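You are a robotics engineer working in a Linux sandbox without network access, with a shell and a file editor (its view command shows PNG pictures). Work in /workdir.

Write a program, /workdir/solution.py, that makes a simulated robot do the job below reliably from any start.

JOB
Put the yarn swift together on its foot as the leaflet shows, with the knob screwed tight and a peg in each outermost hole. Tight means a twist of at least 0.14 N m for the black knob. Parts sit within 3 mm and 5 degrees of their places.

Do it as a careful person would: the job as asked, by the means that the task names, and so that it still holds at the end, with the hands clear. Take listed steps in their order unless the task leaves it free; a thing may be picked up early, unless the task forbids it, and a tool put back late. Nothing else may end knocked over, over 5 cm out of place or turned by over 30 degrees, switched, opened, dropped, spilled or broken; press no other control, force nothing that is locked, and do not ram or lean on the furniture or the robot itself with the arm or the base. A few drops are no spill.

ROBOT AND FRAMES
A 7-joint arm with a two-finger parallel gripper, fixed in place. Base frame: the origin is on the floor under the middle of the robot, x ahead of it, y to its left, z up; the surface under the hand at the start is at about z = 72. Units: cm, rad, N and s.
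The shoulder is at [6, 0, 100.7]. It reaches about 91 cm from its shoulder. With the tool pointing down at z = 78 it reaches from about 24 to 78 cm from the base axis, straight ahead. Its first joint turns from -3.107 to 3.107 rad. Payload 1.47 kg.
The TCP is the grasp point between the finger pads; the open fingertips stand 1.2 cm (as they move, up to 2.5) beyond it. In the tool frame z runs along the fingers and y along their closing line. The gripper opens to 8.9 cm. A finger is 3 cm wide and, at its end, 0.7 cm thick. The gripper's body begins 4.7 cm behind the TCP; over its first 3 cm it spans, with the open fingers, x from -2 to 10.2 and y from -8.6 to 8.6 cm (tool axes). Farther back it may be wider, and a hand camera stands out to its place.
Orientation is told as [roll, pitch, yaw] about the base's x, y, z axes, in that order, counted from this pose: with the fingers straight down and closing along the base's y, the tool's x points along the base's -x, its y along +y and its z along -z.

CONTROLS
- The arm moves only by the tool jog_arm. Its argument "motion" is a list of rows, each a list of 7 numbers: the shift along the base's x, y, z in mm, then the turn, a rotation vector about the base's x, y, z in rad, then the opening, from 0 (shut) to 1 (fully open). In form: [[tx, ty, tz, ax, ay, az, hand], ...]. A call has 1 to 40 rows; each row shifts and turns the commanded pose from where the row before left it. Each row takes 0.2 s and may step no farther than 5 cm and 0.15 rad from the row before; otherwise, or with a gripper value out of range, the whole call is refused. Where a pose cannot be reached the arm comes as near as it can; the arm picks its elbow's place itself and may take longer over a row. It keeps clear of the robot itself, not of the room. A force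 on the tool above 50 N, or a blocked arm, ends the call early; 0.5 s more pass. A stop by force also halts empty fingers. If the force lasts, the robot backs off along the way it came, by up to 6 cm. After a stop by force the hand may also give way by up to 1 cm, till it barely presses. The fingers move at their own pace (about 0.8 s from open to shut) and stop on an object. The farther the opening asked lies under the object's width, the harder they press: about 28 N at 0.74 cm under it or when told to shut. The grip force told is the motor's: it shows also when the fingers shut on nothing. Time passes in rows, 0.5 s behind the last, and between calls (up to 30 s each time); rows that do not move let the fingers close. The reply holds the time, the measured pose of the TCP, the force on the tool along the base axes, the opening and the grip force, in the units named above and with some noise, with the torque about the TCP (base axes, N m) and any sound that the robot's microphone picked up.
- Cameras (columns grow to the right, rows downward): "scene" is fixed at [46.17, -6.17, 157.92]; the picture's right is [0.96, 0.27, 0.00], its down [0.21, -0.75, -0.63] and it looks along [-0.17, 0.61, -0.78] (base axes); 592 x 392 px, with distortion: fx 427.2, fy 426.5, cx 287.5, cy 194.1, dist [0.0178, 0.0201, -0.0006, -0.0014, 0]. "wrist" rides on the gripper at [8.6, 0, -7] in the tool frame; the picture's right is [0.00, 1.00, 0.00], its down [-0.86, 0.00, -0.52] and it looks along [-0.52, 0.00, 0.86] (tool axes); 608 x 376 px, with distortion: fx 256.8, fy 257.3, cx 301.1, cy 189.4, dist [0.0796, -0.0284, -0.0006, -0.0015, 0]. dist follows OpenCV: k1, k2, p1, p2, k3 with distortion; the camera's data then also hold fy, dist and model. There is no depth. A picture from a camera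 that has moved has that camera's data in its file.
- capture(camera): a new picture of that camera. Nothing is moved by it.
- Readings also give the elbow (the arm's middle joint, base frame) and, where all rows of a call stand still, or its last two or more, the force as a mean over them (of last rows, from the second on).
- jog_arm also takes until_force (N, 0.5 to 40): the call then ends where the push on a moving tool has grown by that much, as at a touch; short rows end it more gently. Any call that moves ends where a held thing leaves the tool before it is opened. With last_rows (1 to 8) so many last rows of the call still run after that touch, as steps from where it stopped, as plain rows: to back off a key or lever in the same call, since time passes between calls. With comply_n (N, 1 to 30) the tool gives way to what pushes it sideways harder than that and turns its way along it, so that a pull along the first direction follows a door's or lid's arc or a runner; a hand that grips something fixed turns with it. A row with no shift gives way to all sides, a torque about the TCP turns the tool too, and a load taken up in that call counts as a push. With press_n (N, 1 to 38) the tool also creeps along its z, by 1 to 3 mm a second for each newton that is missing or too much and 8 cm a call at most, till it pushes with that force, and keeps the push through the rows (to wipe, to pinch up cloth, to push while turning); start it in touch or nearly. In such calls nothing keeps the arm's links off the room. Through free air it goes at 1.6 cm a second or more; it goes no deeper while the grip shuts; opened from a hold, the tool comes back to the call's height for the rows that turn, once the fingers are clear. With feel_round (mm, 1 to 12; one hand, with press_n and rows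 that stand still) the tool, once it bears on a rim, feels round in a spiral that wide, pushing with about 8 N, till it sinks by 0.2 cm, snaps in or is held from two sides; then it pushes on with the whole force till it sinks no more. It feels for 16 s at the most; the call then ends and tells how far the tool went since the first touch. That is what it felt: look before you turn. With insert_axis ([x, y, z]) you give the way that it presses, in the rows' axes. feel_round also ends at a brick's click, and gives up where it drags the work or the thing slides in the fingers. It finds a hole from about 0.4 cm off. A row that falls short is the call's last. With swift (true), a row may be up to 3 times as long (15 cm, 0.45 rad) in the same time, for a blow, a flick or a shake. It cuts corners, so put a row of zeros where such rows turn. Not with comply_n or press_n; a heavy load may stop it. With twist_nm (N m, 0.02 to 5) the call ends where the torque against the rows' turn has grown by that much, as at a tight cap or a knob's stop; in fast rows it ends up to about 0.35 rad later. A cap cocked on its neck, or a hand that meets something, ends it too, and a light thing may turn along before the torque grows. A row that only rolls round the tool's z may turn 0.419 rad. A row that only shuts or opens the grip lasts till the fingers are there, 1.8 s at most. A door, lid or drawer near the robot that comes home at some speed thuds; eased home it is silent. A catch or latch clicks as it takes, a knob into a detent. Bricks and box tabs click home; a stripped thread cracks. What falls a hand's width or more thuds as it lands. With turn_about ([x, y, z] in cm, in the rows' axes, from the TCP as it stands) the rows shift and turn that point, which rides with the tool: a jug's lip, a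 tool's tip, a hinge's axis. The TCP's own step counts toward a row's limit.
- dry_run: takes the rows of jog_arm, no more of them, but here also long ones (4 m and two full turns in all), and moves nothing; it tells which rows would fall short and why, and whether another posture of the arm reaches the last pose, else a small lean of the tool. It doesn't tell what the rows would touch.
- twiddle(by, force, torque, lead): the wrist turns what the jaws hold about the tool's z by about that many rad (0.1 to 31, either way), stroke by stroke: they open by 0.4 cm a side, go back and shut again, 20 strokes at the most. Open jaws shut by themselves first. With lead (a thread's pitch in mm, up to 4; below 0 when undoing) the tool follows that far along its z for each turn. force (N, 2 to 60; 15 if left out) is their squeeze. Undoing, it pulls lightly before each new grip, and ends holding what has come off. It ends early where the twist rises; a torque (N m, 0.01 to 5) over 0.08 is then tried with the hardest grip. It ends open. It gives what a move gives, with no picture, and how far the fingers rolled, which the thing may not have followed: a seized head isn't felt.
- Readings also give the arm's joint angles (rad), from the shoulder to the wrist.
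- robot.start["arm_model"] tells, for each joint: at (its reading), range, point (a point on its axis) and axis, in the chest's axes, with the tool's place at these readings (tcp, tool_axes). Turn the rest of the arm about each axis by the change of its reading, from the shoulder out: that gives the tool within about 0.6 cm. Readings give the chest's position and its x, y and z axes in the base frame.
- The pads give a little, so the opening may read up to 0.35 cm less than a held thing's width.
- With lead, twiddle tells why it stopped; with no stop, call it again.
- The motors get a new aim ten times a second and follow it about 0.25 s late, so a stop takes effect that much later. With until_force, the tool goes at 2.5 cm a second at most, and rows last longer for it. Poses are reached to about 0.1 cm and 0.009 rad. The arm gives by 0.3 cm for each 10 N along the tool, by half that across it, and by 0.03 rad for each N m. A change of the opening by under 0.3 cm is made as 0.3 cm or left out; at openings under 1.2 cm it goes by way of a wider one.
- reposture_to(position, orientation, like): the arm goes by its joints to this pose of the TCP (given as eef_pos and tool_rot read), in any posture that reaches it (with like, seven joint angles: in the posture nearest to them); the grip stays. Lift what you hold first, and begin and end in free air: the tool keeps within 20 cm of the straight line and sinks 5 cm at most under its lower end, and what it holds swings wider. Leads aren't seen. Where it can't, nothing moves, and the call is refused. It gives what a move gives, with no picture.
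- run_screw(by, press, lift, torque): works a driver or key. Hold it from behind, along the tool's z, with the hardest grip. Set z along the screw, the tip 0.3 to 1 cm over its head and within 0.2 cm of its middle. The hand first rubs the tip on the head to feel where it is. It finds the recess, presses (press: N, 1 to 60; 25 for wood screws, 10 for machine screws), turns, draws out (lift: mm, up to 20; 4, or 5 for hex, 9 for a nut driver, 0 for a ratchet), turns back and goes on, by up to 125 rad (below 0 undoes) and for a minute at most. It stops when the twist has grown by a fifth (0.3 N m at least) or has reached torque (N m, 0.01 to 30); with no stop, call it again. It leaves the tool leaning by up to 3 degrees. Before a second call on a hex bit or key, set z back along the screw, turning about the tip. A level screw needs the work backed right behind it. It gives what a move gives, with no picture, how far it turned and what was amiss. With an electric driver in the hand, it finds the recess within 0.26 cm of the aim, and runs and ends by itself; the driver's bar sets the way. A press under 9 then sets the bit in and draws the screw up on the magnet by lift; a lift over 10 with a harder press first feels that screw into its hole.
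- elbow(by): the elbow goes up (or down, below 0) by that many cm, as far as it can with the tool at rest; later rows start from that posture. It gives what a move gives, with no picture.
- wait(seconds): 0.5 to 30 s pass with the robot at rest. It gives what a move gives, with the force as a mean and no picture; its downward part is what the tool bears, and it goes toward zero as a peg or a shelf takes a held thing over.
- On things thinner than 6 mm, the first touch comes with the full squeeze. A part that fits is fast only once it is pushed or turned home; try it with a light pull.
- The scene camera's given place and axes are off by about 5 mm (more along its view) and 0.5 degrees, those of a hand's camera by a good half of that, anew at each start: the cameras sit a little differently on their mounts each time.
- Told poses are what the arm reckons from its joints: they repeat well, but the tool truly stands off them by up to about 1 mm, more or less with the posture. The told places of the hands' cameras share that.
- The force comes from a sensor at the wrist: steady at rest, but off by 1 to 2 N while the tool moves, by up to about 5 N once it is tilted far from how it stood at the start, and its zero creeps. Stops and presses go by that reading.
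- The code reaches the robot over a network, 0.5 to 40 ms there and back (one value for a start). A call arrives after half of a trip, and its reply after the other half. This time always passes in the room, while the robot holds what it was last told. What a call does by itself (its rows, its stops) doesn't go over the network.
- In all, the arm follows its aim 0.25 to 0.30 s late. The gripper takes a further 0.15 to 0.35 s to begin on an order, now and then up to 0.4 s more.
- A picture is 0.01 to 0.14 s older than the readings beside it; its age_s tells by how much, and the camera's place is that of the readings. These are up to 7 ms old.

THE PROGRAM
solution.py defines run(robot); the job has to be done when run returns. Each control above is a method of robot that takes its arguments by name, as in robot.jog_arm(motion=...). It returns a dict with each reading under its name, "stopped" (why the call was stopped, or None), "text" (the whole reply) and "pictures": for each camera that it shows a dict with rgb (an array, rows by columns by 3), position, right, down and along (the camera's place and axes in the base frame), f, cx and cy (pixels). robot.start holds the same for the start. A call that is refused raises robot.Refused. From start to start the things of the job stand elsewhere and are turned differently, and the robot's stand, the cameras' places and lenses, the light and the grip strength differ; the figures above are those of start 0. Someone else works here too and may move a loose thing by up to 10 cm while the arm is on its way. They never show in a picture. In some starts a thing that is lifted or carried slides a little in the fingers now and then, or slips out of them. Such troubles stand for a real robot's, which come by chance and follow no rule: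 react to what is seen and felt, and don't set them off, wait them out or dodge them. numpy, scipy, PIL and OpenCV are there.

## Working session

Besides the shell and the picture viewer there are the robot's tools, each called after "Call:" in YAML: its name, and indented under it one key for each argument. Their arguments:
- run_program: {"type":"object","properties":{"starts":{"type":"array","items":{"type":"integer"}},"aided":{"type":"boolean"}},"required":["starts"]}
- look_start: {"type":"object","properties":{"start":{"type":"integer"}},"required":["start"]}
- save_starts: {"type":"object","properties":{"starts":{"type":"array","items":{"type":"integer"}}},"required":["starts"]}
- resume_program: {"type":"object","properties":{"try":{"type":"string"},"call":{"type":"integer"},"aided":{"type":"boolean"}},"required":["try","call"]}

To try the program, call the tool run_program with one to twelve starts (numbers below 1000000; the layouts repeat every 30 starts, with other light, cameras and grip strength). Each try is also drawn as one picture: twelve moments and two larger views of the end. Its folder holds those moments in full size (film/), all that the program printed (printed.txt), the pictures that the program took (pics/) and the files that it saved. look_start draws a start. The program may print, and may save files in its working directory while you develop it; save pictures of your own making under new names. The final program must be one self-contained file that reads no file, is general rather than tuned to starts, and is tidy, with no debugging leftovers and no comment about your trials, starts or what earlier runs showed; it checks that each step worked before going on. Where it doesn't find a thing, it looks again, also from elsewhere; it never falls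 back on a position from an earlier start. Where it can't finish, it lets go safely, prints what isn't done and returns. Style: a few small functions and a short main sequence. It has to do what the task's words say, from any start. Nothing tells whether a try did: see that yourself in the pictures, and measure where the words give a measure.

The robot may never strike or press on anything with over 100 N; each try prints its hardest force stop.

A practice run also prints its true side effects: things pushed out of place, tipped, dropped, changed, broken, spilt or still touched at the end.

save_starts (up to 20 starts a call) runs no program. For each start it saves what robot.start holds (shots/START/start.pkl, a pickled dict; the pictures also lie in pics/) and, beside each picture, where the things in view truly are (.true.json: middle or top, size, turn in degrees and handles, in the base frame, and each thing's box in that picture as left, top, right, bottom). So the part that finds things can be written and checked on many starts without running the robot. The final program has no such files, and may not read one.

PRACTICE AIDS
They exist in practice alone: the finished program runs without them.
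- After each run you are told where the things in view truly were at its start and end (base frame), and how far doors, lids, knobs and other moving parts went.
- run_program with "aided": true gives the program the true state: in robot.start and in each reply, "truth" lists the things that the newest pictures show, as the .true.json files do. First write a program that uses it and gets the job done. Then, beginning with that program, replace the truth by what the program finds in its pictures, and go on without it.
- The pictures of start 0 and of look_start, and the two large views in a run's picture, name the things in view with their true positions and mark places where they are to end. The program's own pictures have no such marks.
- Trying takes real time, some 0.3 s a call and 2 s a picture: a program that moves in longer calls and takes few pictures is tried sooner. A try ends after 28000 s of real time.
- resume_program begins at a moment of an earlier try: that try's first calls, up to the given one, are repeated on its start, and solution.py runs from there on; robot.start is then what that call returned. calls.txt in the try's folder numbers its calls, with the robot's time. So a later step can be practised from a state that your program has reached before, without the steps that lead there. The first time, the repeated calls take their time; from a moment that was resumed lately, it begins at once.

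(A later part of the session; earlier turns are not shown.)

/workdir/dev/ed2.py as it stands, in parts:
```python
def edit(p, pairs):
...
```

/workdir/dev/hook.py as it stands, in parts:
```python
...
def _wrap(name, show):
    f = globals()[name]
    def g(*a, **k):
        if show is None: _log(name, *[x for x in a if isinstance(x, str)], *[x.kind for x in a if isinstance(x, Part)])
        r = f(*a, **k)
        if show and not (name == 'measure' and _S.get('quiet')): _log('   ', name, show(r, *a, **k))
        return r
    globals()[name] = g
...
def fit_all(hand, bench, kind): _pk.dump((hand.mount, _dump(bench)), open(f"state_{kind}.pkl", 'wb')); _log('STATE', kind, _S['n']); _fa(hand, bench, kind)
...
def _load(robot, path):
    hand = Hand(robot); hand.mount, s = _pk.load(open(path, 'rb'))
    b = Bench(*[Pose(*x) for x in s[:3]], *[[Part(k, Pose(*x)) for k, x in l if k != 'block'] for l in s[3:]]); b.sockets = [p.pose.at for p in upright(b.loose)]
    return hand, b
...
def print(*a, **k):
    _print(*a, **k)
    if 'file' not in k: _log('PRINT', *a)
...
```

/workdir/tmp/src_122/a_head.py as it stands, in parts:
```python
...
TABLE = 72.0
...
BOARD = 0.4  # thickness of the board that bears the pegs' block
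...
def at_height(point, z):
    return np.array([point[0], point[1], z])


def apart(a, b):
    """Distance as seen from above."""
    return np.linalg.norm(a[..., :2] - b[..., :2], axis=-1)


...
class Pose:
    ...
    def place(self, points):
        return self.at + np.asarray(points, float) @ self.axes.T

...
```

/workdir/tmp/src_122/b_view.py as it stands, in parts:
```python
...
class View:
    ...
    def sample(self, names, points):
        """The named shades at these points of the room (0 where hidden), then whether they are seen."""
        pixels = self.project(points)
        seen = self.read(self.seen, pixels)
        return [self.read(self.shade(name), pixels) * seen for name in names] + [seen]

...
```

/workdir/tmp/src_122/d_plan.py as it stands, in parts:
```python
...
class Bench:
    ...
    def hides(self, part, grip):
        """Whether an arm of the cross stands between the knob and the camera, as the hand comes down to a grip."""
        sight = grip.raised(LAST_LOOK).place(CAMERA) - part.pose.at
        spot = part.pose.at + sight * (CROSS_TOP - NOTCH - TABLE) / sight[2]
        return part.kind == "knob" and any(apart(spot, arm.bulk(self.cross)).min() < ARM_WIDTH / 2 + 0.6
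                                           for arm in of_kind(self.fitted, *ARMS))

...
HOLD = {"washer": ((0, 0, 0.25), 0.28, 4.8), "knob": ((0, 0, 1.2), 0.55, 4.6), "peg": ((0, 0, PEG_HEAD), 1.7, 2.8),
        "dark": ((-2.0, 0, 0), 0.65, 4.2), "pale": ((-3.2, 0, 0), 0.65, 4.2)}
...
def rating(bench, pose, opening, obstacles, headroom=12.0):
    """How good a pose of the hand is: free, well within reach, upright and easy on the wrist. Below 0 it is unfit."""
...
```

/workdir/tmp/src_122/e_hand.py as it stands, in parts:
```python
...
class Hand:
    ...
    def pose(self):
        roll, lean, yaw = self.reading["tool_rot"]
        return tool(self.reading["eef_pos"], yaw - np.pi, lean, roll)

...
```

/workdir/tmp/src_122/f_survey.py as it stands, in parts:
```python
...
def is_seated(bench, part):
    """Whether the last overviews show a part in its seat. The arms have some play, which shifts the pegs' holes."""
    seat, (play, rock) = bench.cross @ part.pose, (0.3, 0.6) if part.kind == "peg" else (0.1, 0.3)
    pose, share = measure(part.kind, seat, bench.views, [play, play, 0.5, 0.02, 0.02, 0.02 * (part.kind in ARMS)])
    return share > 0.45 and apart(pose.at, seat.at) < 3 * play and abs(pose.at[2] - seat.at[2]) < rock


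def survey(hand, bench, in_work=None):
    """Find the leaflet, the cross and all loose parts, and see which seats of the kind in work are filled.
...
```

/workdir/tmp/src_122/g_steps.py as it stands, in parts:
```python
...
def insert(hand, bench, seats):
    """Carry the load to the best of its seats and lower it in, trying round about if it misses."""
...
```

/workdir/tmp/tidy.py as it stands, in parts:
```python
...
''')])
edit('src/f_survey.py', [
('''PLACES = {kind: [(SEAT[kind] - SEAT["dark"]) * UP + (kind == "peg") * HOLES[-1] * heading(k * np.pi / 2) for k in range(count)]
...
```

```bash
cd /workdir && cat src/a_head.py src/d_plan.py
```

```text
"""Put the yarn swift together: washer, dark arm, pale arm, knob, then four pegs.

The wrist camera is calibrated on the holes of the swift's arms. Every part is
found in its pictures, measured again in the fingers, set in place and checked.
Lengths are in cm, angles in rad.
"""
from contextlib import suppress
from copy import copy
from dataclasses import dataclass, field, replace
from functools import cache, cached_property, partial
from itertools import permutations, product, takewhile
from operator import itemgetter

import cv2
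import numpy as np
from scipy.ndimage import gaussian_filter1d, maximum_filter
from scipy.optimize import least_squares, minimize
from scipy.spatial.transform import Rotation

UP = np.array([0.0, 0.0, 1.0])
TABLE = 72.0

# The kit. Heights of seats are those of a part's underside.
ARM_HALF, ARM_WIDTH, ARM_HEIGHT, NOTCH = 18.5, 2.6, 1.8, 0.9
KIT = {"washer": 1, "dark": 1, "pale": 1, "knob": 1, "peg": 4}
ARMS = ("dark", "pale")
HOLES = np.array([-16.2, -12.7, -9.2, 0.0, 9.2, 12.7, 16.2])
PEG_LENGTH, PEG_RADIUS, TENON, PEG_HEAD = 10.0, 0.88, 1.5, 9.3
CROSS_TOP = TABLE + 7.5
SEAT = {"washer": TABLE + 5.2, "dark": TABLE + 5.7, "pale": TABLE + 5.7,
        "knob": TABLE + 7.6, "peg": CROSS_TOP - TENON}
KNOB_ON_THREAD = TABLE + 8.33
TIGHT = 0.25  # N m, well over the 0.14 asked for
BOARD = 0.4  # thickness of the board that bears the pegs' block
PEG_IN_BLOCK = TABLE + 0.5
WIDTH = {"washer": 3.4, "dark": ARM_WIDTH, "pale": ARM_WIDTH, "knob": 3.1, "peg": 1.7}
HOVER = {"washer": 5.0, "dark": 4.2, "pale": 4.2, "knob": 2.6, "peg": 4.0}  # above the seat, for the last look
LEAFLET_HALF, LEAFLET_HEIGHT, LEAFLET_LEAN, LEAFLET_DEPTH = 21.0, 26.5, 15.3, 19.3

# The robot.
SHOULDER = np.array([6.0, 0.0, 100.7])
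FULL_OPENING = 8.88
LONGEST_STRETCH = 63.3
LOOKOUT = TABLE + 34.0  # height of the TCP for looking over the table
CAMERA = (8.6, 0.0, -7.0)  # in the tool frame
BODY_CORNER = (10.2, 0.0, -4.7)  # of the gripper, on the camera's side
LAST_LOOK = 4.5  # height above a grip from which the part is checked
DOWNWARD = np.diag([-1.0, 1.0, -1.0])
FINGER = [(0.7, 0.0, 1.9), (1.2, 1.9, 4.2), (2.0, 4.2, 5.6), (4.2, 5.6, 7.2)]  # thickness, from, to behind the tip


class Trouble(Exception):
    """A step did not go as planned, and may be tried again."""


class Stuck(Exception):
    """The job cannot be finished."""


# ------------------------------------------------------------------ geometry

def heading(angle):
    return np.array([np.cos(angle), np.sin(angle), 0.0])


def bearing(vector):
    return np.arctan2(vector[1], vector[0])


def wrapped(angle, period=2 * np.pi):
    return (angle + period / 2) % period - period / 2


def turn(vector):
    return Rotation.from_rotvec(vector).as_matrix()


def at_height(point, z):
    return np.array([point[0], point[1], z])


def apart(a, b):
    """Distance as seen from above."""
    return np.linalg.norm(a[..., :2] - b[..., :2], axis=-1)


@dataclass
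class Pose:
    """A place and its axes. Parts have their origin in the middle of the underside."""
    at: np.ndarray
    axes: np.ndarray = field(default_factory=lambda: np.eye(3))

    def place(self, points):
        return self.at + np.asarray(points, float) @ self.axes.T

    def local(self, points):
        return (points - self.at) @ self.axes

    def __matmul__(self, other):
        return Pose(self.place(other.at), self.axes @ other.axes)

    def inverse(self):
        return Pose(-self.at @ self.axes, self.axes.T)

    def nudged(self, step):
        """Shifted and turned by six numbers along its own axes."""
        return self @ Pose(np.array(step[:3], float), turn(step[3:6]))

    def raised(self, height):
        return Pose(self.at + height * UP, self.axes)

    @property
    def angle(self):
        return bearing(self.axes[:, 0])

    @property
    def tilt(self):
        return np.arccos(np.clip(self.axes[2, 2], -1, 1))

    @property
    def is_fallen(self):
        return self.tilt > np.pi / 3


def flat(point, angle=0.0):
    return Pose(np.array(point, float), turn(angle * UP))


def turned(*profile):
    """Surface points of a convex turned piece, from (radius, height) pairs."""
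    angles = np.linspace(0, 2 * np.pi, 48, endpoint=False)
    return np.array([[r * np.cos(a), r * np.sin(a), h] for r, h in profile for a in angles])


BAR = np.array([[x, side * y, z] for x in np.linspace(-ARM_HALF, ARM_HALF, 38) for side in (-1, 1)
                for y, z in ((1.2, 0.0), (1.3, 0.1), (1.3, 1.7), (1.2, 1.8))])
SHAPE = {
    "dark": [BAR], "pale": [BAR], "cross": [BAR, BAR[:, [1, 0, 2]]],
    "foot": [turned((6.0, 0.2), (6.22, 0.9), (6.1, 1.4))],
    "washer": [turned((1.7, 0.0), (1.7, 0.5))],
    "knob": [turned((1.53, 0.33), (1.53, 1.6), (1.3, 1.95))],
    "peg": [turned((0.22, 0.0), (0.43, 0.28), (0.43, TENON)), turned((0.885, TENON), (0.895, 1.8), (0.685, 2.3)),
            turned((0.685, 2.0), (0.645, 8.6)),
            turned((0.6, 8.5), (0.79, 8.9), (0.8, PEG_HEAD), (0.77, 9.6), (0.63, 9.85), (0.35, PEG_LENGTH))],
}


def hole_points(kind):
    """Middles of the holes on the upper side of an arm or of the whole cross."""
    if kind not in ARMS + ("cross",):
        return np.zeros((0, 3))
    if kind == "cross":
        points = hole_points("pale")[HOLES != 0]
        return np.vstack([points, points[:, [1, 0, 2]]])
    points = np.c_[HOLES, 0 * HOLES, np.full(len(HOLES), ARM_HEIGHT)]
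    points[HOLES == 0, 2] -= NOTCH if kind == "dark" else 0
    return points


def fingertip(width):
    """How far the fingertips stand beyond the TCP at an opening."""
    return np.sqrt(5.5 ** 2 - (width / 2 - 0.9) ** 2) - 3.0


def finger_boxes(width):
    """The fingers as boxes in the tool frame, each a list of (low, high) for x, y and z."""
    tip = fingertip(width)
    return [[(-1.5, 1.5), (side * width / 2, side * (width / 2 + thick)), (tip - to, tip - start)]
            for side in (-1, 1) for thick, start, to in FINGER]


def leaflet_corners(leaflet):
    """The leaflet's pose lies on the middle of its lower edge, with x pointing behind it."""
    return leaflet.place([[depth, side * (LEAFLET_HALF + 0.5), z] for side in (-1, 1)
                          for depth, z in ((0, 0), (LEAFLET_LEAN, LEAFLET_HEIGHT), (LEAFLET_DEPTH, 0))])




# ------------------------------------------------------------------ room and reach

def tool(at, facing, lean=0.0, roll=0.0):
    """A pose of the TCP. The camera is on the side that it faces; lean tips the fingers that way."""
    return Pose(np.array(at, float), Rotation.from_euler("xyz", [roll, lean, facing + np.pi]).as_matrix() @ DOWNWARD)


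def tool_angles(pose):
    """(facing, lean, roll), with facing counted so that the wrist never turns through its stop."""
    roll, lean, yaw = Rotation.from_matrix(pose.axes @ DOWNWARD).as_euler("xyz")
    outward = bearing(pose.at - SHOULDER)
    return np.array([outward + wrapped(yaw + np.pi - outward), lean, roll])


def wrist_twist(pose):
    return abs(tool_angles(pose)[0] - bearing(pose.at - SHOULDER))


def stretch(pose):
    """The distance that upper arm and forearm have to span."""
    along = pose.axes[:, 2]
    wrist = pose.at - 24.7 * along - SHOULDER
    return np.hypot(wrist @ along, np.linalg.norm(np.cross(wrist, along)) - 7.6)


def within_reach(pose):
    """The pose, drawn toward the shoulder as far as need be."""
    while stretch(pose) > LONGEST_STRETCH:
        pose = Pose(pose.at - 0.3 * heading(bearing(pose.at - SHOULDER)), pose.axes)
    return pose


def between(start, end, step):
    """Poses on the straight way from start to end, a row's step apart."""
    first, last = tool_angles(start), tool_angles(end)
    count = int(max(np.linalg.norm(end.at - start.at) / step, np.linalg.norm(last - first) / 0.12)) + 1
    return [tool(start.at + t * (end.at - start.at), *(first + t * (last - first)))
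            for t in np.arange(1, count + 1) / count]


# For collisions, a body is a set of upright cylinders: rows of x, y, z, radius and half height.
BULK = {
    "foot": [(0, 0, top / 2, radius, top / 2)
             for radius, top in ((6.3, 1.5), (5, 1.9), (3.2, 3), (2.1, 5.2), (0.5, 8.7))],
    "washer": [(0, 0, 0.25, 1.7, 0.25)],
    "knob": [(0, 0, 1.0, 1.55, 1.0)],
    "peg": [(0, 0, z, PEG_RADIUS, PEG_RADIUS) for z in np.linspace(PEG_RADIUS, PEG_LENGTH - PEG_RADIUS, 6)],
    "block": [(0, 0, 0.5, 2.0, 1.0)],
    **dict.fromkeys(ARMS, [(x, 0, 0.9, 1.4, 0.9) for x in np.linspace(-17.3, 17.3, 29)]),
}


@cache
def hand_bulk(opening):
    """The fingers, their knuckles, the gripper's body with the camera, and the wrist, in the tool frame."""
    rows = []
    for thick, start, end in FINGER:
        radius = min(thick / 2, 0.75)
        for x, out, back in product(np.linspace(radius - 1.5, 1.5 - radius, 4), {radius, thick - radius},
                                    (start + radius, end - radius)):
            rows += [(x, side * (opening / 2 + out), fingertip(opening) - back, radius, radius) for side in (-1, 1)]
    rows += [(0, y, z, 1.0, 1.0) for y, z in product((-5.7, 5.7), (-4.0, -5.7))]
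    rows += [(x, y, -5.7, 1.0, 1.0) for x, y in product(np.linspace(-1, 9.2, 7), np.linspace(-4, 4, 6))]
    rows += [(x, y, -10.2, 2.5, 2.5) for x, y in product(np.linspace(-2, 8.2, 4), np.linspace(-4.2, 4.2, 4))]
    return np.array(rows + [(0, 0, z, 6.5, 6.5) for z in (-17, -25)])


@dataclass(eq=False)
class Part:
    kind: str
    pose: Pose
    astray: bool = False  # it has been dropped, and rests otherwise than it was laid out

    def bulk(self, frame=Pose(np.zeros(3))):
        rows = np.array(BULK[self.kind], float)
        return np.c_[(frame @ self.pose).place(rows[:, :3]), rows[:, 3:]]


@dataclass
class Bench:
    """What is known of the table. Fitted parts turn with the cross and are given in its frame."""
    foot: Pose
    cross: Pose = None
    leaflet: Pose = None
    loose: list = field(default_factory=list)
    fitted: list = field(default_factory=list)
    sockets: list = field(default_factory=list)  # the holes of the pegs' block
    views: list = field(default_factory=list)

    def obstacles(self, but=None):
        """The bulk of all things. Arms that bear pegs get a wide berth, for at a touch they toss them out."""
        standing = [Part("foot", self.foot)] + [Part("block", flat(socket)) for socket in self.sockets] + self.loose
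        berth = np.array([0, 0, 0, 1.0, 1.0]) * bool(of_kind(self.fitted, "peg"))
        return np.vstack([part.bulk() for part in standing if part is not but]
                         + [part.bulk(self.cross) + berth * (part.kind in ARMS) for part in self.fitted])

    def covers(self, part):
        """Whether something is in the way of lifting a part straight up."""
        obstacles = self.obstacles(but=part)
        overhead = obstacles[obstacles[:, 2] - obstacles[:, 4] > TABLE + 1.5]
        return gaps(part.bulk(), overhead)[0].min(initial=1.0) < 0

    def hides(self, part, grip):
        """Whether an arm of the cross stands between the knob and the camera, as the hand comes down to a grip."""
        sight = grip.raised(LAST_LOOK).place(CAMERA) - part.pose.at
        spot = part.pose.at + sight * (CROSS_TOP - NOTCH - TABLE) / sight[2]
        return part.kind == "knob" and any(apart(spot, arm.bulk(self.cross)).min() < ARM_WIDTH / 2 + 0.6
                                           for arm in of_kind(self.fitted, *ARMS))

    def hand_gaps(self, pose, opening, obstacles):
        """As gaps, for the hand at a pose; the last column is the sloping leaflet."""
        rows = hand_bulk(opening)
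        body = np.c_[pose.place(rows[:, :3]), rows[:, 3:]]
        beside, above = gaps(body, obstacles)
        depth, side, height = self.leaflet.local(body[:, :3]).T
        slope = np.minimum((depth + body[:, 3] + 0.5) / LEAFLET_LEAN, 1.0) * LEAFLET_HEIGHT
        return np.c_[beside, abs(side) - body[:, 3] - LEAFLET_HALF - 1.5], np.c_[above, height - body[:, 3] / 2 - slope]


def of_kind(parts, *kinds):
    return [part for part in parts if part.kind in kinds]


def upright(parts):
    """The pegs among the parts that have not fallen."""
    return [peg for peg in of_kind(parts, "peg") if not peg.pose.is_fallen]


def gaps(body, obstacles):
    """How far each cylinder of a body stays beside, and above, each obstacle."""
    beside = apart(body[:, None], obstacles) - body[:, 3:4] - obstacles[:, 3]
    return beside, body[:, 2:3] - body[:, 4:5] - obstacles[:, 2] - obstacles[:, 4]


def lift_needed(beside, above):
    return np.max(1.2 - above[beside < 1.5], initial=0.0)


# ------------------------------------------------------------------ choosing grips

# Where the pads take a part (from its origin; an arm from its very middle), how far behind the fingertips that lies,
# and the opening before.
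HOLD = {"washer": ((0, 0, 0.25), 0.28, 4.8), "knob": ((0, 0, 1.2), 0.55, 4.6), "peg": ((0, 0, PEG_HEAD), 1.7, 2.8),
        "dark": ((-2.0, 0, 0), 0.65, 4.2), "pale": ((-3.2, 0, 0), 0.65, 4.2)}
SPINS = np.radians(np.arange(0, 360, 10))


def rating(bench, pose, opening, obstacles, headroom=12.0):
    """How good a pose of the hand is: free, well within reach, upright and easy on the wrist. Below 0 it is unfit."""
    lean, reserve = tool_angles(pose)[1], LONGEST_STRETCH - max(stretch(pose), stretch(pose.raised(headroom)))
    contorted = wrist_twist(pose) > 2.3 or not -0.82 < lean < 1.25 or pose.axes[2, 2] > 0
    if reserve < -1 or contorted or pose.place(BODY_CORNER)[2] < TABLE + 2.8:
        return -9.0
    room = np.maximum(*bench.hand_gaps(pose, opening, obstacles)).min()
    return min(room, 0.3 + reserve, 1.2) * max(1 - 0.7 * abs(lean), 0.3) * (1 - 0.08 * wrist_twist(pose))


def best_way(bench, opening, obstacles, *choices):
    """A way is a row of poses, and rates as its worst one. The best way of the first choice that has a fit one."""
    for ways in choices:
        scores = [min(rating(bench, pose, opening, obstacles) for pose in way) for way in ways]
        if max(scores, default=0) > 0:
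            return ways[np.argmax(scores)]
    raise Trouble("there is no room for the hand")


def grip_at(part, facing, lean, along=0.0):
    """The pose of the TCP that takes a part, shifted along its axis if need be, with the fingertips off the ground."""
    point, inset, _ = HOLD[part.kind]
    frame = flat(part.pose.place(ARM_HEIGHT / 2 * UP), facing) if part.kind in ARMS else part.pose
    axes, taken = tool(part.pose.at, facing, lean).axes, frame.place(point + along * UP)
    ground = max(TABLE, taken[2] - PEG_RADIUS) if part.kind == "peg" and part.pose.is_fallen else TABLE
    tips = taken + inset * axes[:, 2]
    tips[2] = max(tips[2], ground + (0.12 if part.kind == "washer" else 0.22) + 1.5 * abs(np.sin(lean)))
    return Pose(tips - fingertip(WIDTH[part.kind]) * axes[:, 2], axes)


def in_fingers(grip, part):
    """The part in the frame of a tool that has shut on it, which centres and squares it."""
    seen = grip.inverse() @ part.pose
    pitch = np.arctan2(-seen.axes[0, 2], -seen.axes[2, 2])
    return Part(part.kind, Pose(seen.at * [1, 0, 1], turn([0, pitch, 0]) @ DOWNWARD))


def best_seat(bench, load, seats):
    """Of a part's equal seats, the one that suits the hand best, with its rating.

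    A peg must be aimed most exactly along its arm, and the camera tells most exactly what lies across its view.
    """
    obstacles = bench.obstacles()
    hovering = [(bench.cross @ seat @ load.pose.inverse()).raised(HOVER[load.kind]) for seat in seats]
    headroom, along_arm = (3.0, 0.6) if load.kind == "peg" else (12.0, 0.0)
    scores = [rating(bench, pose, HOLD[load.kind][2], obstacles, headroom)
              * (1 - along_arm * abs(np.cos(seat.angle - bearing(seat.at)))) for pose, seat in zip(hovering, seats)]
    return max(scores), seats[np.argmax(scores)]


def slants(peg):
    """Facings and leans at which the fingers slant toward a fallen peg's tenon: part of the turn that stands it up."""
    to_head = bearing(peg.pose.axes[:, 2])
    return [(to_head, -0.4), (to_head + np.pi, 0.8)]


def grips_on(part):
    """The ways of taking a part, as grip_at wants them, in lists of falling preference."""
    leans = (0.0, 0.1, 0.2) if part.kind == "washer" else np.arange(0, 0.65, 0.1)
    facings, to_shoulder = bearing(part.pose.axes[:, 2]) + np.array([0, np.pi]), TENON + 0.2 - PEG_HEAD
    if part.kind == "peg" and part.pose.is_fallen:
        return [slants(part), product(facings, leans, (0.0, to_shoulder)),
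                product(facings, [0.0], (0.9, to_shoulder - 0.9))]
    if part.kind == "peg" and part.pose.tilt > 0.1:
        return [zip(facings, (-part.pose.tilt, part.pose.tilt)), product(facings, leans)]
    return [product(part.pose.angle + np.array([0, np.pi]) if part.kind in ARMS else SPINS, leans)]


def best_grip(bench, part, seats=None):
    """The rating and the pose of the best grip on a part. If seats are given, it has to suit one of them as well."""
    obstacles = bench.obstacles(but=part)
    for ways in [] if part.pose.is_fallen and bench.covers(part) else grips_on(part):
        grips = [(grip_at(part, *way), way[1]) for way in ways]
        rated = [(rating(bench, grip, HOLD[part.kind][2], obstacles) * (1 - 0.7 * bench.hides(part, grip)), grip, lean)
                 for grip, lean in grips]
        rated.sort(key=itemgetter(0))
        choices = {lean: (score, grip) for score, grip, lean in rated if score > 0.05}.values()
        if seats:
            choices = [(score * best_seat(bench, in_fingers(grip, part), seats)[0], grip) for score, grip in choices]
        best = max(choices, key=itemgetter(0), default=(0.0, None))
        if best[0] > 0.03:
            return best
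    return -9.0, None
```

```bash
cd /workdir && sed -n '311,330p' runs/122_start409/log.txt | cut -c1-150; sed -n '28,50p' runs/122_start452/log.txt | cut -c1-150; ls runs/122_start452/pics | head -30; ls runs/122_start452/*.pkl runs/122_start409/*.pkl; cat dev/hook.py | sed -n 1,60p | cut -c1-200; cat tmp/resume_any.py; cat tmp/mkstates.py
```

```text
    sight_hole [35.04 20.84 78.  ] shift [-0.   -0.02  0.  ]
  [269] pic 78 [35.04, 20.75, 90.15] [0.005, -0.005, 2.48]
      peg at [-0.02  0.    2.  ] face 90 arms [[77.7, 79.5], [77.7, 79.5]] pegs [(83.0, 0), (85.0, 1)]
    measure peg [35.04 20.79 80.01] ang 142.1 tilt 0.3 moved [0.1  0.03 0.01] share 0.99 views 1 | err [ 0.02 -0.02  0.01] truetilt 1
  [270] jog_arm t=759.2 [35.09, 20.8, 89.04] F [-0.4, -1.0, 0.7] w 1.68    
  [271] pic 79 [35.09, 20.8, 89.04] [0.005, -0.005, 2.48]
      peg at [0.03 0.05 0.89] face 90 arms [[77.7, 79.5], [77.7, 79.5]] pegs [(83.7, 16), (83.9, 1)]
    sag_between 0.07
  [272] jog_arm t=761.6 [35.08, 20.8, 88.71] F [-0.4, -1.2, 0.5] w 1.73    
  [273] pic 80 [35.08, 20.8, 88.71] [0.005, -0.005, 2.48]
      peg at [0.02 0.05 0.56] face 90 arms [[77.7, 79.5], [77.7, 79.5]] pegs [(83.7, 16), (83.6, 1)]
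    sag_between 0.07
  [274] jog_arm t=764.6 [35.06, 20.8, 88.25] F [-0.5, -1.3, 0.4] w 1.73    
  [275] pic 81 [35.06, 20.8, 88.25] [0.005, -0.005, 2.48]
      peg at [0.   0.05 0.1 ] face 90 arms [[77.7, 79.5], [77.7, 79.5]] pegs [(83.7, 16), (83.1, 1)]
    sag_between 0.09
    drop_in True
    let_go peg [35.05 20.89 78.1 ] F [-0.5, -1.3, 0.4]
survey peg
  [281] pic 82 [28.3, 45.29, 105.97] [0.0, -0.005, -0.805]
insert
  [30] jog_arm t=67.1 [37.9, 47.59, 84.61] F [0.4, -0.1, -0.1] w 0.0 stopped in row 10: the held thing left the tool   
PRINT a part slipped out of the fingers; looking again
survey washer
  [34] pic 12 [20.14, 57.86, 105.96] [0.002, 0.0, -0.721]
  [36] pic 13 [36.81, 51.3, 105.94] [-0.002, 0.119, -2.29]
  [38] pic 14 [49.41, 33.71, 105.98] [0.0, 0.004, 2.423]
    measure washer [37.84 47.77 77.23] ang -0.0 tilt 0.0 moved [0.04 0.02 0.03] share 0.05 views 3 | err [-6.46 12.17  5.28] truetilt 0
    is_seated False washer
    sight washer [44.26 35.65 72.11]  [-0.04  0.05  0.16] ;
    sight dark [22.71 63.08 72.  ]  [ 0.01 -0.02  0.  ] ;
    sight pale [19.63 71.32 72.  ]  [0.03 0.02 0.  ] ;
    sight knob [38.05 60.84 72.  ]  [-0.05  0.04  0.  ] ;
    sight peg [57.19 40.8  72.5 ]  [-0.01  0.    0.  ] ; [60.14 43.21 72.5 ]  [0.04 0.01 0.  ] ; [59.58 37.86 72.5 ]  [-0.02 -0.04  0.  ] ; [62.57 40.
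pick washer
  [40] pic 15 [39.78, 41.0, 84.55] [-0.002, -0.003, -2.445]
  [42] pic 16 [48.78, 30.25, 84.53] [0.002, 0.003, -2.444]
    measure washer [44.3  35.6  72.04] ang 0.0 tilt 0.0 moved [ 0.04 -0.05 -0.07] share 0.80 views 2 | err [0.   0.   0.09] truetilt 0
  [44] pic 17 [44.32, 35.6, 79.12] [0.0, -0.001, -2.445]
    measure washer [44.32 35.6  72.03] ang 0.0 tilt 0.0 moved [ 0.02 -0.   -0.01] share 0.92 views 1 | err [ 0.02 -0.    0.08] truetilt 0
  [45] jog_arm t=102.8 [44.33, 35.71, 74.72] F [0.1, 0.8, 1.6] w 4.79    
PRINT the fingers missed the washer; looking again
survey washer
000_scene.json
000_scene.png
000_wrist.json
000_wrist.png
004_wrist.json
004_wrist.png
006_wrist.json
006_wrist.png
009_wrist.json
009_wrist.png
012_wrist.json
012_wrist.png
014_wrist.json
014_wrist.png
017_wrist.json
017_wrist.png
020_wrist.json
020_wrist.png
023_wrist.json
023_wrist.png
025_wrist.json
025_wrist.png
028_wrist.json
028_wrist.png
030_wrist.json
030_wrist.png
033_wrist.json
033_wrist.png
044_wrist.json
044_wrist.png
runs/122_start409/pics.pkl
runs/122_start409/state_dark.pkl
runs/122_start409/state_knob.pkl
runs/122_start409/state_pale.pkl
runs/122_start409/state_peg.pkl
runs/122_start409/state_washer.pkl
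runs/122_start452/pics.pkl
runs/122_start452/state_dark.pkl
runs/122_start452/state_knob.pkl
runs/122_start452/state_pale.pkl
runs/122_start452/state_peg.pkl
runs/122_start452/state_washer.pkl


# ---- practice only: logging
import pickle as _pk, time as _tm, traceback as _tb
_LOG = open('log.txt', 'w'); _PICS = []; _S = {'truth': {}, 'n': 0}
np.set_printoptions(suppress=True, linewidth=220, precision=2)
def _log(*a): print(*a, file=_LOG, flush=True)
class _Rec:
    def __init__(s, r): s.r = r; s.start = r.start; s.Refused = r.Refused; s.last = r.start
    def __getattr__(s, name):
        def call(**k):
            r = getattr(s.r, name)(**k); _S['n'] += 1
            if name == 'capture':
                p = r['pictures'][k['camera']]; h = _S.get('hand')
                _PICS.append(dict(pic={**p, 'rgb': cv2.imencode('.png', p['rgb'])[1]}, reading={a: b for a, b in s.last.items() if a not in ('pictures', 'text')}, truth=r.get('truth'), n=_S['n'], moun
                                  load=None if h.load is None else (h.load.kind, h.load.pose.at.copy(), h.load.pose.axes.copy())))
                _S['truth'] = r.get('truth') or []
                _log(f"  [{_S['n']}] pic {len(_PICS) - 1}", s.last['eef_pos'], s.last['tool_rot'])
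            else:
                s.last = r; extra = [l for l in r['text'].split('\n') if l.startswith('heard')]
                if r['stopped'] or extra or name != 'jog_arm' or k.get('until_force') or k.get('press_n'):
                    _log(f"  [{_S['n']}] {name} t={r['clock']}", r['eef_pos'], 'F', r['contact_force'], 'w', r['gripper_width'], (r['stopped'] or '').replace('the force on the tool changed by as much 
            return r
        return call
_NAME = {'washer': 'brass washer', 'knob': 'black knob', 'dark': 'dark swift arm', 'pale': 'pale swift arm', 'peg': 'swift peg', 'cross': 'dark swift arm'}
_MID = {'washer': .25, 'knob': 1.0, 'dark': .9, 'pale': .9, 'peg': 5.0, 'cross': .9}
def _vs(kind, pose):
    T = [t for t in _S['truth'] if t['name'] == _NAME.get(kind) and 'yaw' in t]
    if not T: return ''
    c = pose.place([0, 0, _MID[kind]]); t = min(T, key=lambda t: np.linalg.norm(c - t['centre']))
    a = '' if kind in SHAPE else f" dyaw {np.degrees(wrapped(pose.angle - np.radians(t['yaw'] + 90), np.pi)):.1f}"
    return f"| err {c - t['centre']}{a} truetilt {t['tilt']}"
def _wrap(name, show):
    f = globals()[name]
    def g(*a, **k):
        if show is None: _log(name, *[x for x in a if isinstance(x, str)], *[x.kind for x in a if isinstance(x, Part)])
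        r = f(*a, **k)
        if show and not (name == 'measure' and _S.get('quiet')): _log('   ', name, show(r, *a, **k))
        return r
    globals()[name] = g
_wrap('measure', lambda r, kind, pose, views, *a: f"{kind} {r[0].at} ang {np.degrees(r[0].angle):.1f} tilt {np.degrees(r[0].tilt):.1f} moved {r[0].at - pose.at} share {r[1]:.2f} views {len(views)} {_v
_wrap('calibrate', lambda r, *a: r)
_wrap('best_cross', lambda r, *a: np.round(r, 2))
_wrap('find_cross', lambda r, *a: np.degrees(r))
_wrap('is_seated', lambda r, b, p: f'{r} {p.kind}')
for _n in ('survey', 'tip_over', 'stand_up', 'pick', 'insert', 'tighten', 'put_down'): _wrap(_n, None)
_sight = sight
def sight(kind, *a):
    _S['quiet'] = True; r = _sight(kind, *a); _S['quiet'] = False
    _log('    sight', kind, *[f"{p.pose.at}{' ASTRAY t%.0f' % np.degrees(p.pose.tilt) if p.astray else ''} {_vs(kind, p.pose)[5:].split('truetilt')[0]};" for p in r]); return r
_init = Hand.__init__
def _hinit(s, r): _init(s, r); _S['hand'] = s
Hand.__init__ = _hinit
_lg = let_go
def let_go(hand): _log('    let_go', hand.load.kind, hand.held.at, 'F', hand.reading['contact_force']); _lg(hand)
_di = guide_in
def guide_in(hand, goal, hub):
    look = hand.look_past_peg
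    def spy():
        v = look(); T = [t for t in _S['truth'] if 'yaw' in t]
def _run(robot):
    S = _pk.load(open('/workdir/tmp/states.pkl', 'rb')); k = min(S, key=lambda c: abs(c - robot.start['clock'])); _log('FROM', S[k], k, robot.start['clock'])
    hand, bench = _load(robot, S[k])
    try:
        survey(hand, bench, 'peg')
        fit_all(hand, bench, 'peg'); print('done')
    except Stuck as s: print(s)
_wrap('rake_out', None)
import glob,re,pickle
out={}
for d in sorted(glob.glob('/workdir/runs/099_*')+glob.glob('/workdir/runs/090_*')+glob.glob('/workdir/runs/070_*')):
    t=open(d+'/log.txt').read()
    m=re.search(r'DROPPED.*?\n.*?\[(\d+)\] wait t=([\d.]+)',t,re.S)
    if m: out[float(m[2])]=d+'/state_peg.pkl'; print(d[14:],m[1],end='; ')
pickle.dump(out,open('/workdir/tmp/states.pkl','wb'))
```

```bash
cd /workdir && sed -n 1,140p src/b_view.py; cat src/c_find.py
```

```text
# ------------------------------------------------------------------ pictures

BLEACHED = 240  # a red level from which, in strong light, paper and pale wood lose their colour


def ramp(values, low, high):
    return np.clip((values - low) / (high - low), 0, 1)


class View:
    """One picture with its camera. Colours are logarithms, counted from the table's blue."""

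    def __init__(self, picture, mount=np.zeros(6)):
        left, _, right = np.linalg.svd(np.c_[picture["right"], picture["down"], picture["along"]])
        self.told = Pose(np.array(picture["position"], float), left @ right)
        self.camera = self.told.nudged(mount)
        self.focal = np.array([picture["f"], picture.get("fy", picture["f"])])
        self.middle = np.array([picture["cx"], picture["cy"]]) - 0.5
        self.lens = np.array(picture.get("dist", np.zeros(5)), float)
        self.rgb = cv2.GaussianBlur(np.asarray(picture["rgb"], np.float32), (0, 0), 0.6)
        self.seen = np.ones(self.rgb.shape[:2], np.float32)

    @cached_property
    def colour(self):
        red, green, blue = np.moveaxis(np.log(self.rgb + 8), 2, 0)
        warm, lit = red - blue, (self.rgb[..., 1] > 45) & (self.rgb[..., 0] < BLEACHED)
        table = lit & (warm < np.percentile(warm[lit], 3) + 0.12)
        shades = {"red": red - green, "yellow": green - blue, "warm": warm, "light": green, "wood": red}
        return {name: shade - np.median(shade[table]) for name, shade in shades.items()}

    def shade(self, name):
        """A colour channel, or how much each pixel looks like a material (0 to 1)."""
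        c = self.colour
        if name not in c:
            bleached = ramp(self.rgb[..., 0], BLEACHED, BLEACHED + 12)
            neutral = np.maximum(ramp(c["warm"], 0.08, 0.16), bleached) * ramp(c["warm"], 0.6, 0.45)
            c[name] = {
                "table": lambda: ramp(c["warm"], 0.2, 0.1),
                "white": lambda: neutral * ramp(c["light"], 0.05, 0.3),
                "black": lambda: neutral * ramp(c["light"], -0.1, -0.4),
                "orange": lambda: ramp(c["red"], 0.42, 0.54),
                "gold": lambda: ramp(c["yellow"] - c["red"], 0.35, 0.6),
                "timber": lambda: np.maximum(ramp(c["warm"], 0.3, 0.55), bleached),
                "tone": lambda: c["wood"] + bleached * np.maximum(0.75 - c["wood"], 0),
                "dull": lambda: -c["light"] - 2 * np.minimum(abs(c["warm"] - 0.33), 0.35),
            }[name]()
        return c[name]

    def project(self, points, camera=None):
        inside = (camera or self.camera).local(points)
        xy = inside[..., :2] / np.maximum(inside[..., 2:], 0.1)
        x, y = xy[..., :1], xy[..., 1:]
        k1, k2, p1, p2, k3 = self.lens
        r2 = np.minimum(x * x + y * y, 2.6)
        bent = xy * (1 + r2 * (k1 + r2 * (k2 + r2 * k3)) + 2 * np.clip(p1 * y + p2 * x, -0.1, 0.1))
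        return (bent + r2 * [p2, p1]) * self.focal + self.middle

    def read(self, image, pixels):
        pixels = np.asarray(pixels, np.float32)
        flat_pixels = pixels.reshape(-1, pixels.shape[-2], 2)
        values = cv2.remap(image, flat_pixels[..., 0], flat_pixels[..., 1], cv2.INTER_LINEAR)
        return values.reshape(pixels.shape[:-1] + image.shape[2:])

    def sample(self, names, points):
        """The named shades at these points of the room (0 where hidden), then whether they are seen."""
        pixels = self.project(points)
        seen = self.read(self.seen, pixels)
        return [self.read(self.shade(name), pixels) * seen for name in names] + [seen]

    def hide(self, corners):
        """Leave out what a convex body covers."""
        pairs = np.array(list(permutations(corners, 2)))
        points = np.vstack([pairs[:, 0] * t + pairs[:, 1] * (1 - t) for t in np.linspace(0.5, 1, 8)])
        points = points[self.camera.local(points)[:, 2] > 1.5]
        if len(points) > 2:
            hull = cv2.convexHull(self.project(points).astype(np.int32))
            cv2.fillConvexPoly(self.seen, hull, 0)
            cv2.polylines(self.seen, [hull], True, 0, 5)

    def whole(self):
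        """The same view with nothing left out."""
        view = copy(self)
        view.seen = np.ones_like(self.seen)
        return view


def floor_grid(middle, half, step, z):
    ticks = np.arange(-half, half + step / 2, step)
    x, y = np.meshgrid(ticks + middle[0], ticks + middle[1])
    return np.dstack([x, y, np.full_like(x, z)])


def ring_mean(image, inner, outer, step):
    reach = int(outer / step)
    radius = step * np.hypot(*np.mgrid[-reach:reach + 1, -reach:reach + 1])
    kernel = ((radius >= inner) & (radius <= outer)).astype(np.float32)
    return cv2.filter2D(image, -1, kernel / kernel.sum())


def peaks(score, grid, least, spacing):
    """(score, point) of the local maxima, best first, no two of them closer than spacing."""
    found = []
    rows, columns = np.nonzero((score > least) & (score == maximum_filter(score, 5)))
    for row, column in sorted(zip(rows, columns), key=lambda index: -score[index])[:400]:
        if all(apart(grid[row, column], point) > spacing for _, point in found):
            found.append((score[row, column], grid[row, column]))
    return found


def falling(profiles):
    """How much each profile falls from one sample to the next."""
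    return -gaussian_filter1d(profiles, 3, axis=1, order=1, mode="nearest")


def steepest(slopes, ticks):
    """The tick at which each row of slopes is greatest."""
    near = abs(np.arange(len(ticks)) - slopes.argmax(1)[:, None]) <= 8
    weight = np.clip(slopes - 0.6 * slopes.max(1, keepdims=True), 0, None) * near + 1e-12
    return (weight * ticks).sum(1) / weight.sum(1)


# ------------------------------------------------------------------ measuring

FINE = 0.2
# The shade that falls at a part's outline, and by how much per pixel at least.
OUTLINE_SHADE = {"washer": ("yellow", 0.06), "knob": ("dull", 0.06), "peg": ("red", 0.025),
                 **dict.fromkeys(("foot", "cross") + ARMS, ("warm", 0.07))}


def outline(view, kind, pose):
    """Points of a part, in its own frame, that form its outline, with the normals there."""
    hulls, points, normals = [], [np.zeros((0, 3))], [np.zeros((0, 2))]
    for piece in SHAPE[kind]:
        seen_from = view.camera.local(pose.place(piece))
        piece = piece[np.hypot(*seen_from[:, :2].T) < 1.6 * seen_from[:, 2]]
        if len(piece) > 2:
            pixels = view.project(pose.place(piece)).astype(np.float32)
            order = cv2.convexHull(pixels, returnPoints=False)[:, 0]
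            hulls.append((piece[order], pixels[order]))
    for corners, pixels in hulls:
# ------------------------------------------------------------------ finding

def find_foot(view):
    """The orange disc on the blue table, or None."""
    step = 0.5
    grid = floor_grid((10, 0), 85, step, TABLE + 1.2)
    warm, table, _ = view.sample(["warm", "table"], grid)
    warm = np.minimum(warm, 1.0)
    score = ring_mean(warm, 0, 5.5, step) - ring_mean(warm, 7, 9, step)
    found = peaks(score * (ring_mean(table, 7, 11, step) > 0.25), grid, 0.5, 10)
    return flat(at_height(found[0][1], TABLE)) if found else None


def find_leaflet(views, foot):
    """The leaflet's lower edge: a white border of known length that faces the foot. Or None."""
    step, best, found = 0.4, 0.4, None
    across, deep = np.meshgrid(np.arange(-45, 45, step), np.arange(7, 40, step))
    points = np.dstack([deep, across, 0 * deep])
    for angle in bearing(foot.at - SHOULDER) + np.radians(np.arange(-60, 61, 1.5)):
        frame = flat(foot.at, angle)
        white, seen = np.sum([v.sample(["white"], frame.place(points)) for v in views], axis=0)
        white = cv2.blur(white / np.maximum(seen, 1), (int(2 * LEAFLET_HALF / step), 2))
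        score = white[3:] - white[:-3]
        if score.max() > best:
            best = score.max()
            found = flat(frame.place(points[1:-2].reshape(-1, 3)[score.argmax()]), angle)
    return found


def has_tone(kind, tone):
    return (tone > 0.42) == (kind == "pale")


def find_arm(kind, views, foot):
    """The arm, by the pattern of its holes: a list of one pose or none."""
    grid = floor_grid(foot.at, 55, 0.12, TABLE + ARM_HEIGHT)
    bar = np.array([[x, y, ARM_HEIGHT] for x in np.arange(-18, 18.1, 1.0) for y in (-0.8, 0.8)])
    guesses = []
    for view in views:
        score, tone = hole_scores(view, grid, 0.12)
        holes = np.array([point for _, point in peaks(score * has_tone(kind, tone), grid, 0.2, 1.5)[:40]])
        for first, second in permutations(holes, 2):
            for inner, outer in ((4, 5), (5, 6), (4, 6)):
                if abs(apart(first, second) - HOLES[outer] + HOLES[inner]) < 0.4:
                    angle = bearing(second - first)
                    pose = flat(at_height(first - HOLES[inner] * heading(angle), TABLE), angle)
                    hits = np.sum(apart(pose.place(hole_points(kind))[:, None], holes).min(1) < 0.6)
                    timber, seen = np.sum([v.sample(["timber"], pose.place(bar)) for v in views], axis=0)
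                    guesses.append((hits + 12 * timber.sum() / max(seen.sum(), 1), pose))
    score, pose = max(guesses, key=lambda guess: guess[0], default=(0, None))
    return [pose] if score > 11.5 else []


# How a fallen part lies in the strip that it shows. Its y axis is upright.
IN_STRIP = {"peg": Pose(np.array([-PEG_LENGTH / 2, 0, PEG_RADIUS]), turn(np.pi / 2 * UP) @ turn([np.pi / 2, 0, 0])),
            **dict.fromkeys(ARMS, Pose(np.array([0, ARM_HEIGHT, ARM_WIDTH]) / 2, turn([np.pi / 2, 0, 0])))}


def find_fallen(kind, views, foot):
    """Fallen pegs, or an arm on its side: each shows as a strip of its colour."""
    step, angles = 0.4, np.radians(np.arange(0, 180, 2.0))
    name, half, width, top = (("orange", PEG_LENGTH / 2, 1.4, 0.9) if kind == "peg"
                              else ("timber", ARM_HALF, ARM_HEIGHT, ARM_WIDTH))
    grid = floor_grid(foot.at, 55, step, TABLE + top)
    samples = [view.sample([name, "tone"], grid) for view in views]
    strip = sum(shade * (kind == "peg" or has_tone(kind, tone)) for shade, tone, _ in samples)
    strip *= (apart(grid, foot.at) > 6.3) / np.maximum(sum(seen for *_, seen in samples), 1)
    scores = []
    for angle in angles:
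        along, across, _ = abs(flat(0 * UP, angle).local(floor_grid((0, 0), half + 3.5, step, 0)).transpose(2, 0, 1))
        core = (along < half) & (across < width / 2)
        rim = (along < half + 3) & (across < 4) & ((along > half) | (across > 2))
        scores.append(cv2.filter2D(strip, -1, core / core.sum() - rim / rim.sum()))
    places = np.dstack([grid[..., :2], angles[np.argmax(scores, axis=0)]])
    found = peaks(np.max(scores, axis=0), places, 0.25, 4)[:KIT[kind]]
    return [flat([x, y, TABLE], angle) @ IN_STRIP[kind] for _, (x, y, angle) in found]


def find_cross(views, foot):
    """The direction of the dark arm on the spindle: a list of one angle or none."""
    angles = np.radians(np.arange(0, 180, 1.0))
    bar = np.array([[x, y, CROSS_TOP - TABLE] for x in np.r_[-18:-6.5, 7:18.5] for y in (-0.9, 0.9)])
    points = np.array([flat(foot.at, angle).place(bar) for angle in angles])
    timber, tone, seen = np.sum([view.sample(["timber", "tone"], points) for view in views], axis=(0, 3))
    score = (timber - np.maximum(tone - 0.3 * seen, 0)) / np.maximum(seen, 1)
    score = gaussian_filter1d(score, 1.5, mode="wrap")
    return [angles[score.argmax()]] if score.max() > 0.6 else []


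def find_discs(kind, views, foot):
    """Places where the washer or the knob seems to lie, the likeliest first."""
    step, name, z = 0.25, {"washer": "gold", "knob": "black"}[kind], {"washer": 1.0, "knob": 1.3}[kind]
    grid = floor_grid(foot.at, 50, step, TABLE + z)
    scores = []
    for view in views:
        shade, table, _ = view.sample([name, "table"], grid)
        score = ring_mean(shade, 0, 1.4, step) - ring_mean(shade, 2.4, 3.2, step)
        scores.append(score * (ring_mean(table, 0, 8, step) > 0.15))
    score = 0.7 * np.max(scores, axis=0) + 0.3 * np.mean(scores, axis=0)
    return [flat(at_height(point, TABLE + 0.4)) for _, point in peaks(score, grid, 0.3, 3)]


def find_standing_pegs(views, foot, stance):
    """Pegs at the height and tilt of a stance: places whose whole line looks orange from every side."""
    line = stance.place(np.outer(np.linspace(2.3, 9.7, 7), UP))
    grid = floor_grid(foot.at, 36, 0.2, 0.0)
    orange, seen = np.sum([view.sample(["orange"], grid + point) for view in views for point in line], axis=0)
    score = cv2.GaussianBlur(orange / np.maximum(seen, 2 * len(line)), (0, 0), 1.5)
    return [flat(point) @ stance for _, point in peaks(score * (apart(grid, foot.at) > 7), grid, 0.6, 2.8)]
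```

View /workdir/runs/122_start452/pics/044_wrist.png

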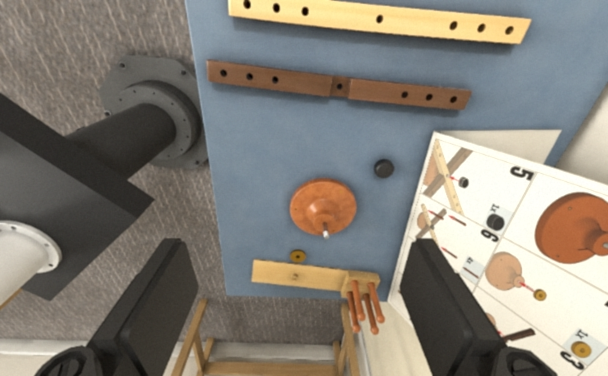

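```bash
cd /workdir && python3 - <<'EOF'
import sys; sys.path.insert(0,'dev')
from ed2 import edit
edit('src/d_plan.py', [
('''    def hand_gaps(self, pose, opening, obstacles):''', '''    def treads(self, part, grip):
        """How much of the fingertips would come down on the board, round a washer that has been dropped (0 to 1)."""
        if part.kind != "washer" or part.pose.at[2] > TABLE + 2 * BOARD:
            return 0.0
        soles = [at_height(grip.place([x, y, 0]), TABLE) for x in (-1.8, 0, 1.8) for y in (-3.3, -2.2, 2.2, 3.3)]
        table, seen = np.sum([view.sample(["table"], np.array(soles)) for view in self.views], axis=(0, 2))
        return np.sqrt(max(1 - table / max(seen, 1), 0))

    def hand_gaps(self, pose, opening, obstacles):'''),
('''        rated = [(rating(bench, grip, HOLD[part.kind][2], obstacles) * (1 - 0.7 * bench.hides(part, grip)), grip, lean)
                 for grip, lean in grips]
''', '''        rated = [(rating(bench, grip, HOLD[part.kind][2], obstacles)
                  * (1 - 0.7 * (bench.hides(part, grip) or bench.treads(part, grip))), grip, lean)
                 for grip, lean in grips]
'''),
])
edit('src/f_survey.py', [
('''    seat, (play, rock) = bench.cross @ part.pose, (0.3, 0.6) if part.kind == "peg" else (0.1, 0.3)
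''', '''    seat, (play, rock, least) = bench.cross @ part.pose, (0.3, 0.6, 0.67) if part.kind == "peg" else (0.1, 0.3, 0.45)
'''),
('return share > 0.45 and apart(pose.at, seat.at) < 3 * play', 'return share > least and apart(pose.at, seat.at) < 3 * play'),
])
EOF
awk 'length>120{print FILENAME": "FNR}' src/*.py; sed -n '60,200p' dev/hook.py | grep -n "_load" -A12 | cut -c1-200; sed -n '28,36p' runs/122_start452/calls.txt | cut -c1-150; sed -n '274,284p' runs/122_start409/calls.txt | cut -c1-150
cat > tmp/add2.py <<'EOF'
def _run(robot):
    washer = robot.start['clock'] < 200
    hand, bench = _load(robot, '/workdir/runs/122_start452/state_washer.pkl' if washer else '/workdir/runs/122_start409/state_peg.pkl')
    kind = 'washer' if washer else 'peg'
    try:
        survey(hand, bench, kind)
        fit_all(hand, bench, kind); print('done')
    except Stuck as s: print(s)
_wrap('rake_out', None)
EOF
cat tmp/wraps.py >> tmp/add2.py; dev/build.sh dev tmp/add2.py
```

```text
11:def _load(robot, path):
12-    hand = Hand(robot); hand.mount, s = _pk.load(open(path, 'rb'))
13-    b = Bench(*[Pose(*x) for x in s[:3]], *[[Part(k, Pose(*x)) for k, x in l if k != 'block'] for l in s[3:]]); b.sockets = [p.pose.at for p in upright(b.loose)]
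14-    return hand, b
15-_run = run; _print = print
16-def print(*a, **k):
17-    _print(*a, **k)
18-    if 'file' not in k: _log('PRINT', *a)
19-def run(robot):
20-    t0 = _tm.time()
21-    try: _run(_Rec(robot))
22-    except Exception: _log(_tb.format_exc()); raise
23-    finally:
28 63.0 s jog_arm
29 64.8 s jog_arm
30 67.1 s jog_arm
31 69.0 s jog_arm
32 71.0 s jog_arm
33 74.3 s jog_arm
34 74.4 s capture
35 78.1 s jog_arm
36 78.2 s capture
274 764.6 s jog_arm
275 764.6 s capture
276 766.3 s jog_arm
277 767.9 s jog_arm
278 769.8 s jog_arm
279 771.5 s jog_arm
280 777.5 s jog_arm
281 777.5 s capture
282 781.3 s jog_arm
283 781.3 s capture
284 785.0 s jog_arm
1687 solution.py
```

Call:
resume_program:
  try: "122_start452"
  call: 31
  aided: true

```text
start 452: the program ran to its end; ended at 154 s after 38 calls; force stops 0; side effects: none; picture: runs/123_start452/film.png
truly, at the start (base frame, cm): brass washer middle [48.3, 31.1, 73.4], turned -51.0 degrees; dark swift arm middle [22.7, 63.1, 72.9], turned -48.0 degrees; pale swift arm middle [19.6, 71.3, 72.9], turned -47.0 degrees; swift peg middle [62.5, 40.3, 77.5], turned -51.0 degrees; swift peg middle [60.1, 43.2, 77.5], turned -51.0 degrees; swift peg middle [59.6, 37.9, 77.5], turned -51.0 degrees; swift peg middle [57.2, 40.8, 77.5], turned -51.0 degrees; black knob middle [38.1, 60.8, 73.0], turned 179.0 degrees
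truly, at the end (base frame, cm): brass washer middle [37.8, 47.8, 77.5], turned -164.0 degrees; dark swift arm middle [22.7, 63.1, 72.9], turned -48.0 degrees; pale swift arm middle [19.6, 71.3, 72.9], turned -47.0 degrees; swift peg middle [62.5, 40.3, 77.5], turned -51.0 degrees; swift peg middle [60.1, 43.2, 77.5], turned -51.0 degrees; swift peg middle [59.6, 37.9, 77.5], turned -51.0 degrees; swift peg middle [57.2, 40.8, 77.5], turned -51.0 degrees; black knob middle [38.1, 60.8, 73.0], turned 179.0 degrees; peg board middle [51.7, 33.9, 73.0], turned -51.0 degrees; leaflet middle [60.0, 63.3, 85.3], turned -42.0 degrees; light switch rocker middle [74.6, 64.7, 119.3], turned to 7.0 degrees (shut -7.0, open 7.0)
truly, parts that move: light switch rocker turns from -7 (shut) to 7 (open) degrees: 7 at the start, 7 to 7 on the way, 7 at the end
done
```

Call:
resume_program:
  try: "122_start409"
  call: 279
  aided: true

```text
start 409: the program ran to its end; ended at 3204 s after 1066 calls; force stops 0; side effects: none; picture: runs/124_start409/film.png
truly, at the start (base frame, cm): brass washer middle [53.3, 20.7, 73.4], turned -23.0 degrees; dark swift arm middle [35.3, 39.4, 72.9], turned -18.0 degrees; pale swift arm middle [28.8, 56.4, 72.9], turned -39.0 degrees; swift peg middle [61.5, 35.6, 77.5], turned -23.0 degrees; swift peg middle [58.0, 37.0, 77.5], turned -23.0 degrees; swift peg middle [60.1, 32.1, 77.5], turned -23.0 degrees; swift peg middle [56.5, 33.5, 77.5], turned -23.0 degrees; black knob middle [53.5, 6.9, 73.0], turned -93.0 degrees
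truly, at the end (base frame, cm): dark swift arm middle [44.9, 33.6, 78.6], turned -119.0 degrees; pale swift arm middle [44.9, 33.6, 78.6], turned -29.0 degrees; swift peg middle [60.7, 31.2, 77.5], turned 27.0 degrees; swift peg middle [54.1, 34.4, 72.9], turned -17.0 degrees; swift peg middle [42.8, 51.5, 72.9], turned -20.0 degrees; swift peg middle [45.5, 21.1, 72.9], turned 163.0 degrees; black knob middle [44.9, 33.6, 80.6], turned -57.0 degrees; peg board middle [55.5, 24.0, 73.0], turned -24.0 degrees; leaflet middle [65.3, 52.3, 85.3], turned -46.0 degrees; light switch rocker middle [81.7, 50.6, 119.3], turned to 7.0 degrees (shut -7.0, open 7.0)
truly, parts that move: light switch rocker turns from -7 (shut) to 7 (open) degrees: 7 at the start, 7 to 7 on the way, 7 at the end
the peg has slid in the fingers; looking again
the peg has slid in the fingers; looking again
the peg has slid in the fingers; looking again
the peg has slid in the fingers; looking again
the peg has slid in the fingers; looking again
the peg has slid in the fingers; looking again
the peg has slid in the fingers; looking again
the peg has slid in the fingers; looking again
the hand did not get where it should; looking again
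the hand did not get where it should; looking again
the hand did not get where it should; looking again
the hand did not get where it should; looking again
the hand did not get where it should; looking again
the hand did not get where it should; looking again
the hand did not get where it should; looking again
the hand did not get where it should; looking again
the hand did not get where it should; looking again
the hand did not get where it should; looking again
the hand did not get where it should; looking again
the hand did not get where it should; looking again
the hand did not get where it should; looking again
the hand did not get where it should; looking again
the hand did not get where it should; looking again
the hand did not get where it should; looking again
the hand did not get where it should; looking again
the hand did not get where it should; looking again
the hand did not get where it should; looking again
the hand did not get where it should; looking again
the hand did not get where it should; looking again
the hand did not get where it should; looking again
the hand did not get where it should; looking again
the hand did not get where it should; looking again
the hand did not get where it should; looking again
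the hand did not get where it should; looking again
the peg does not go into its place
```

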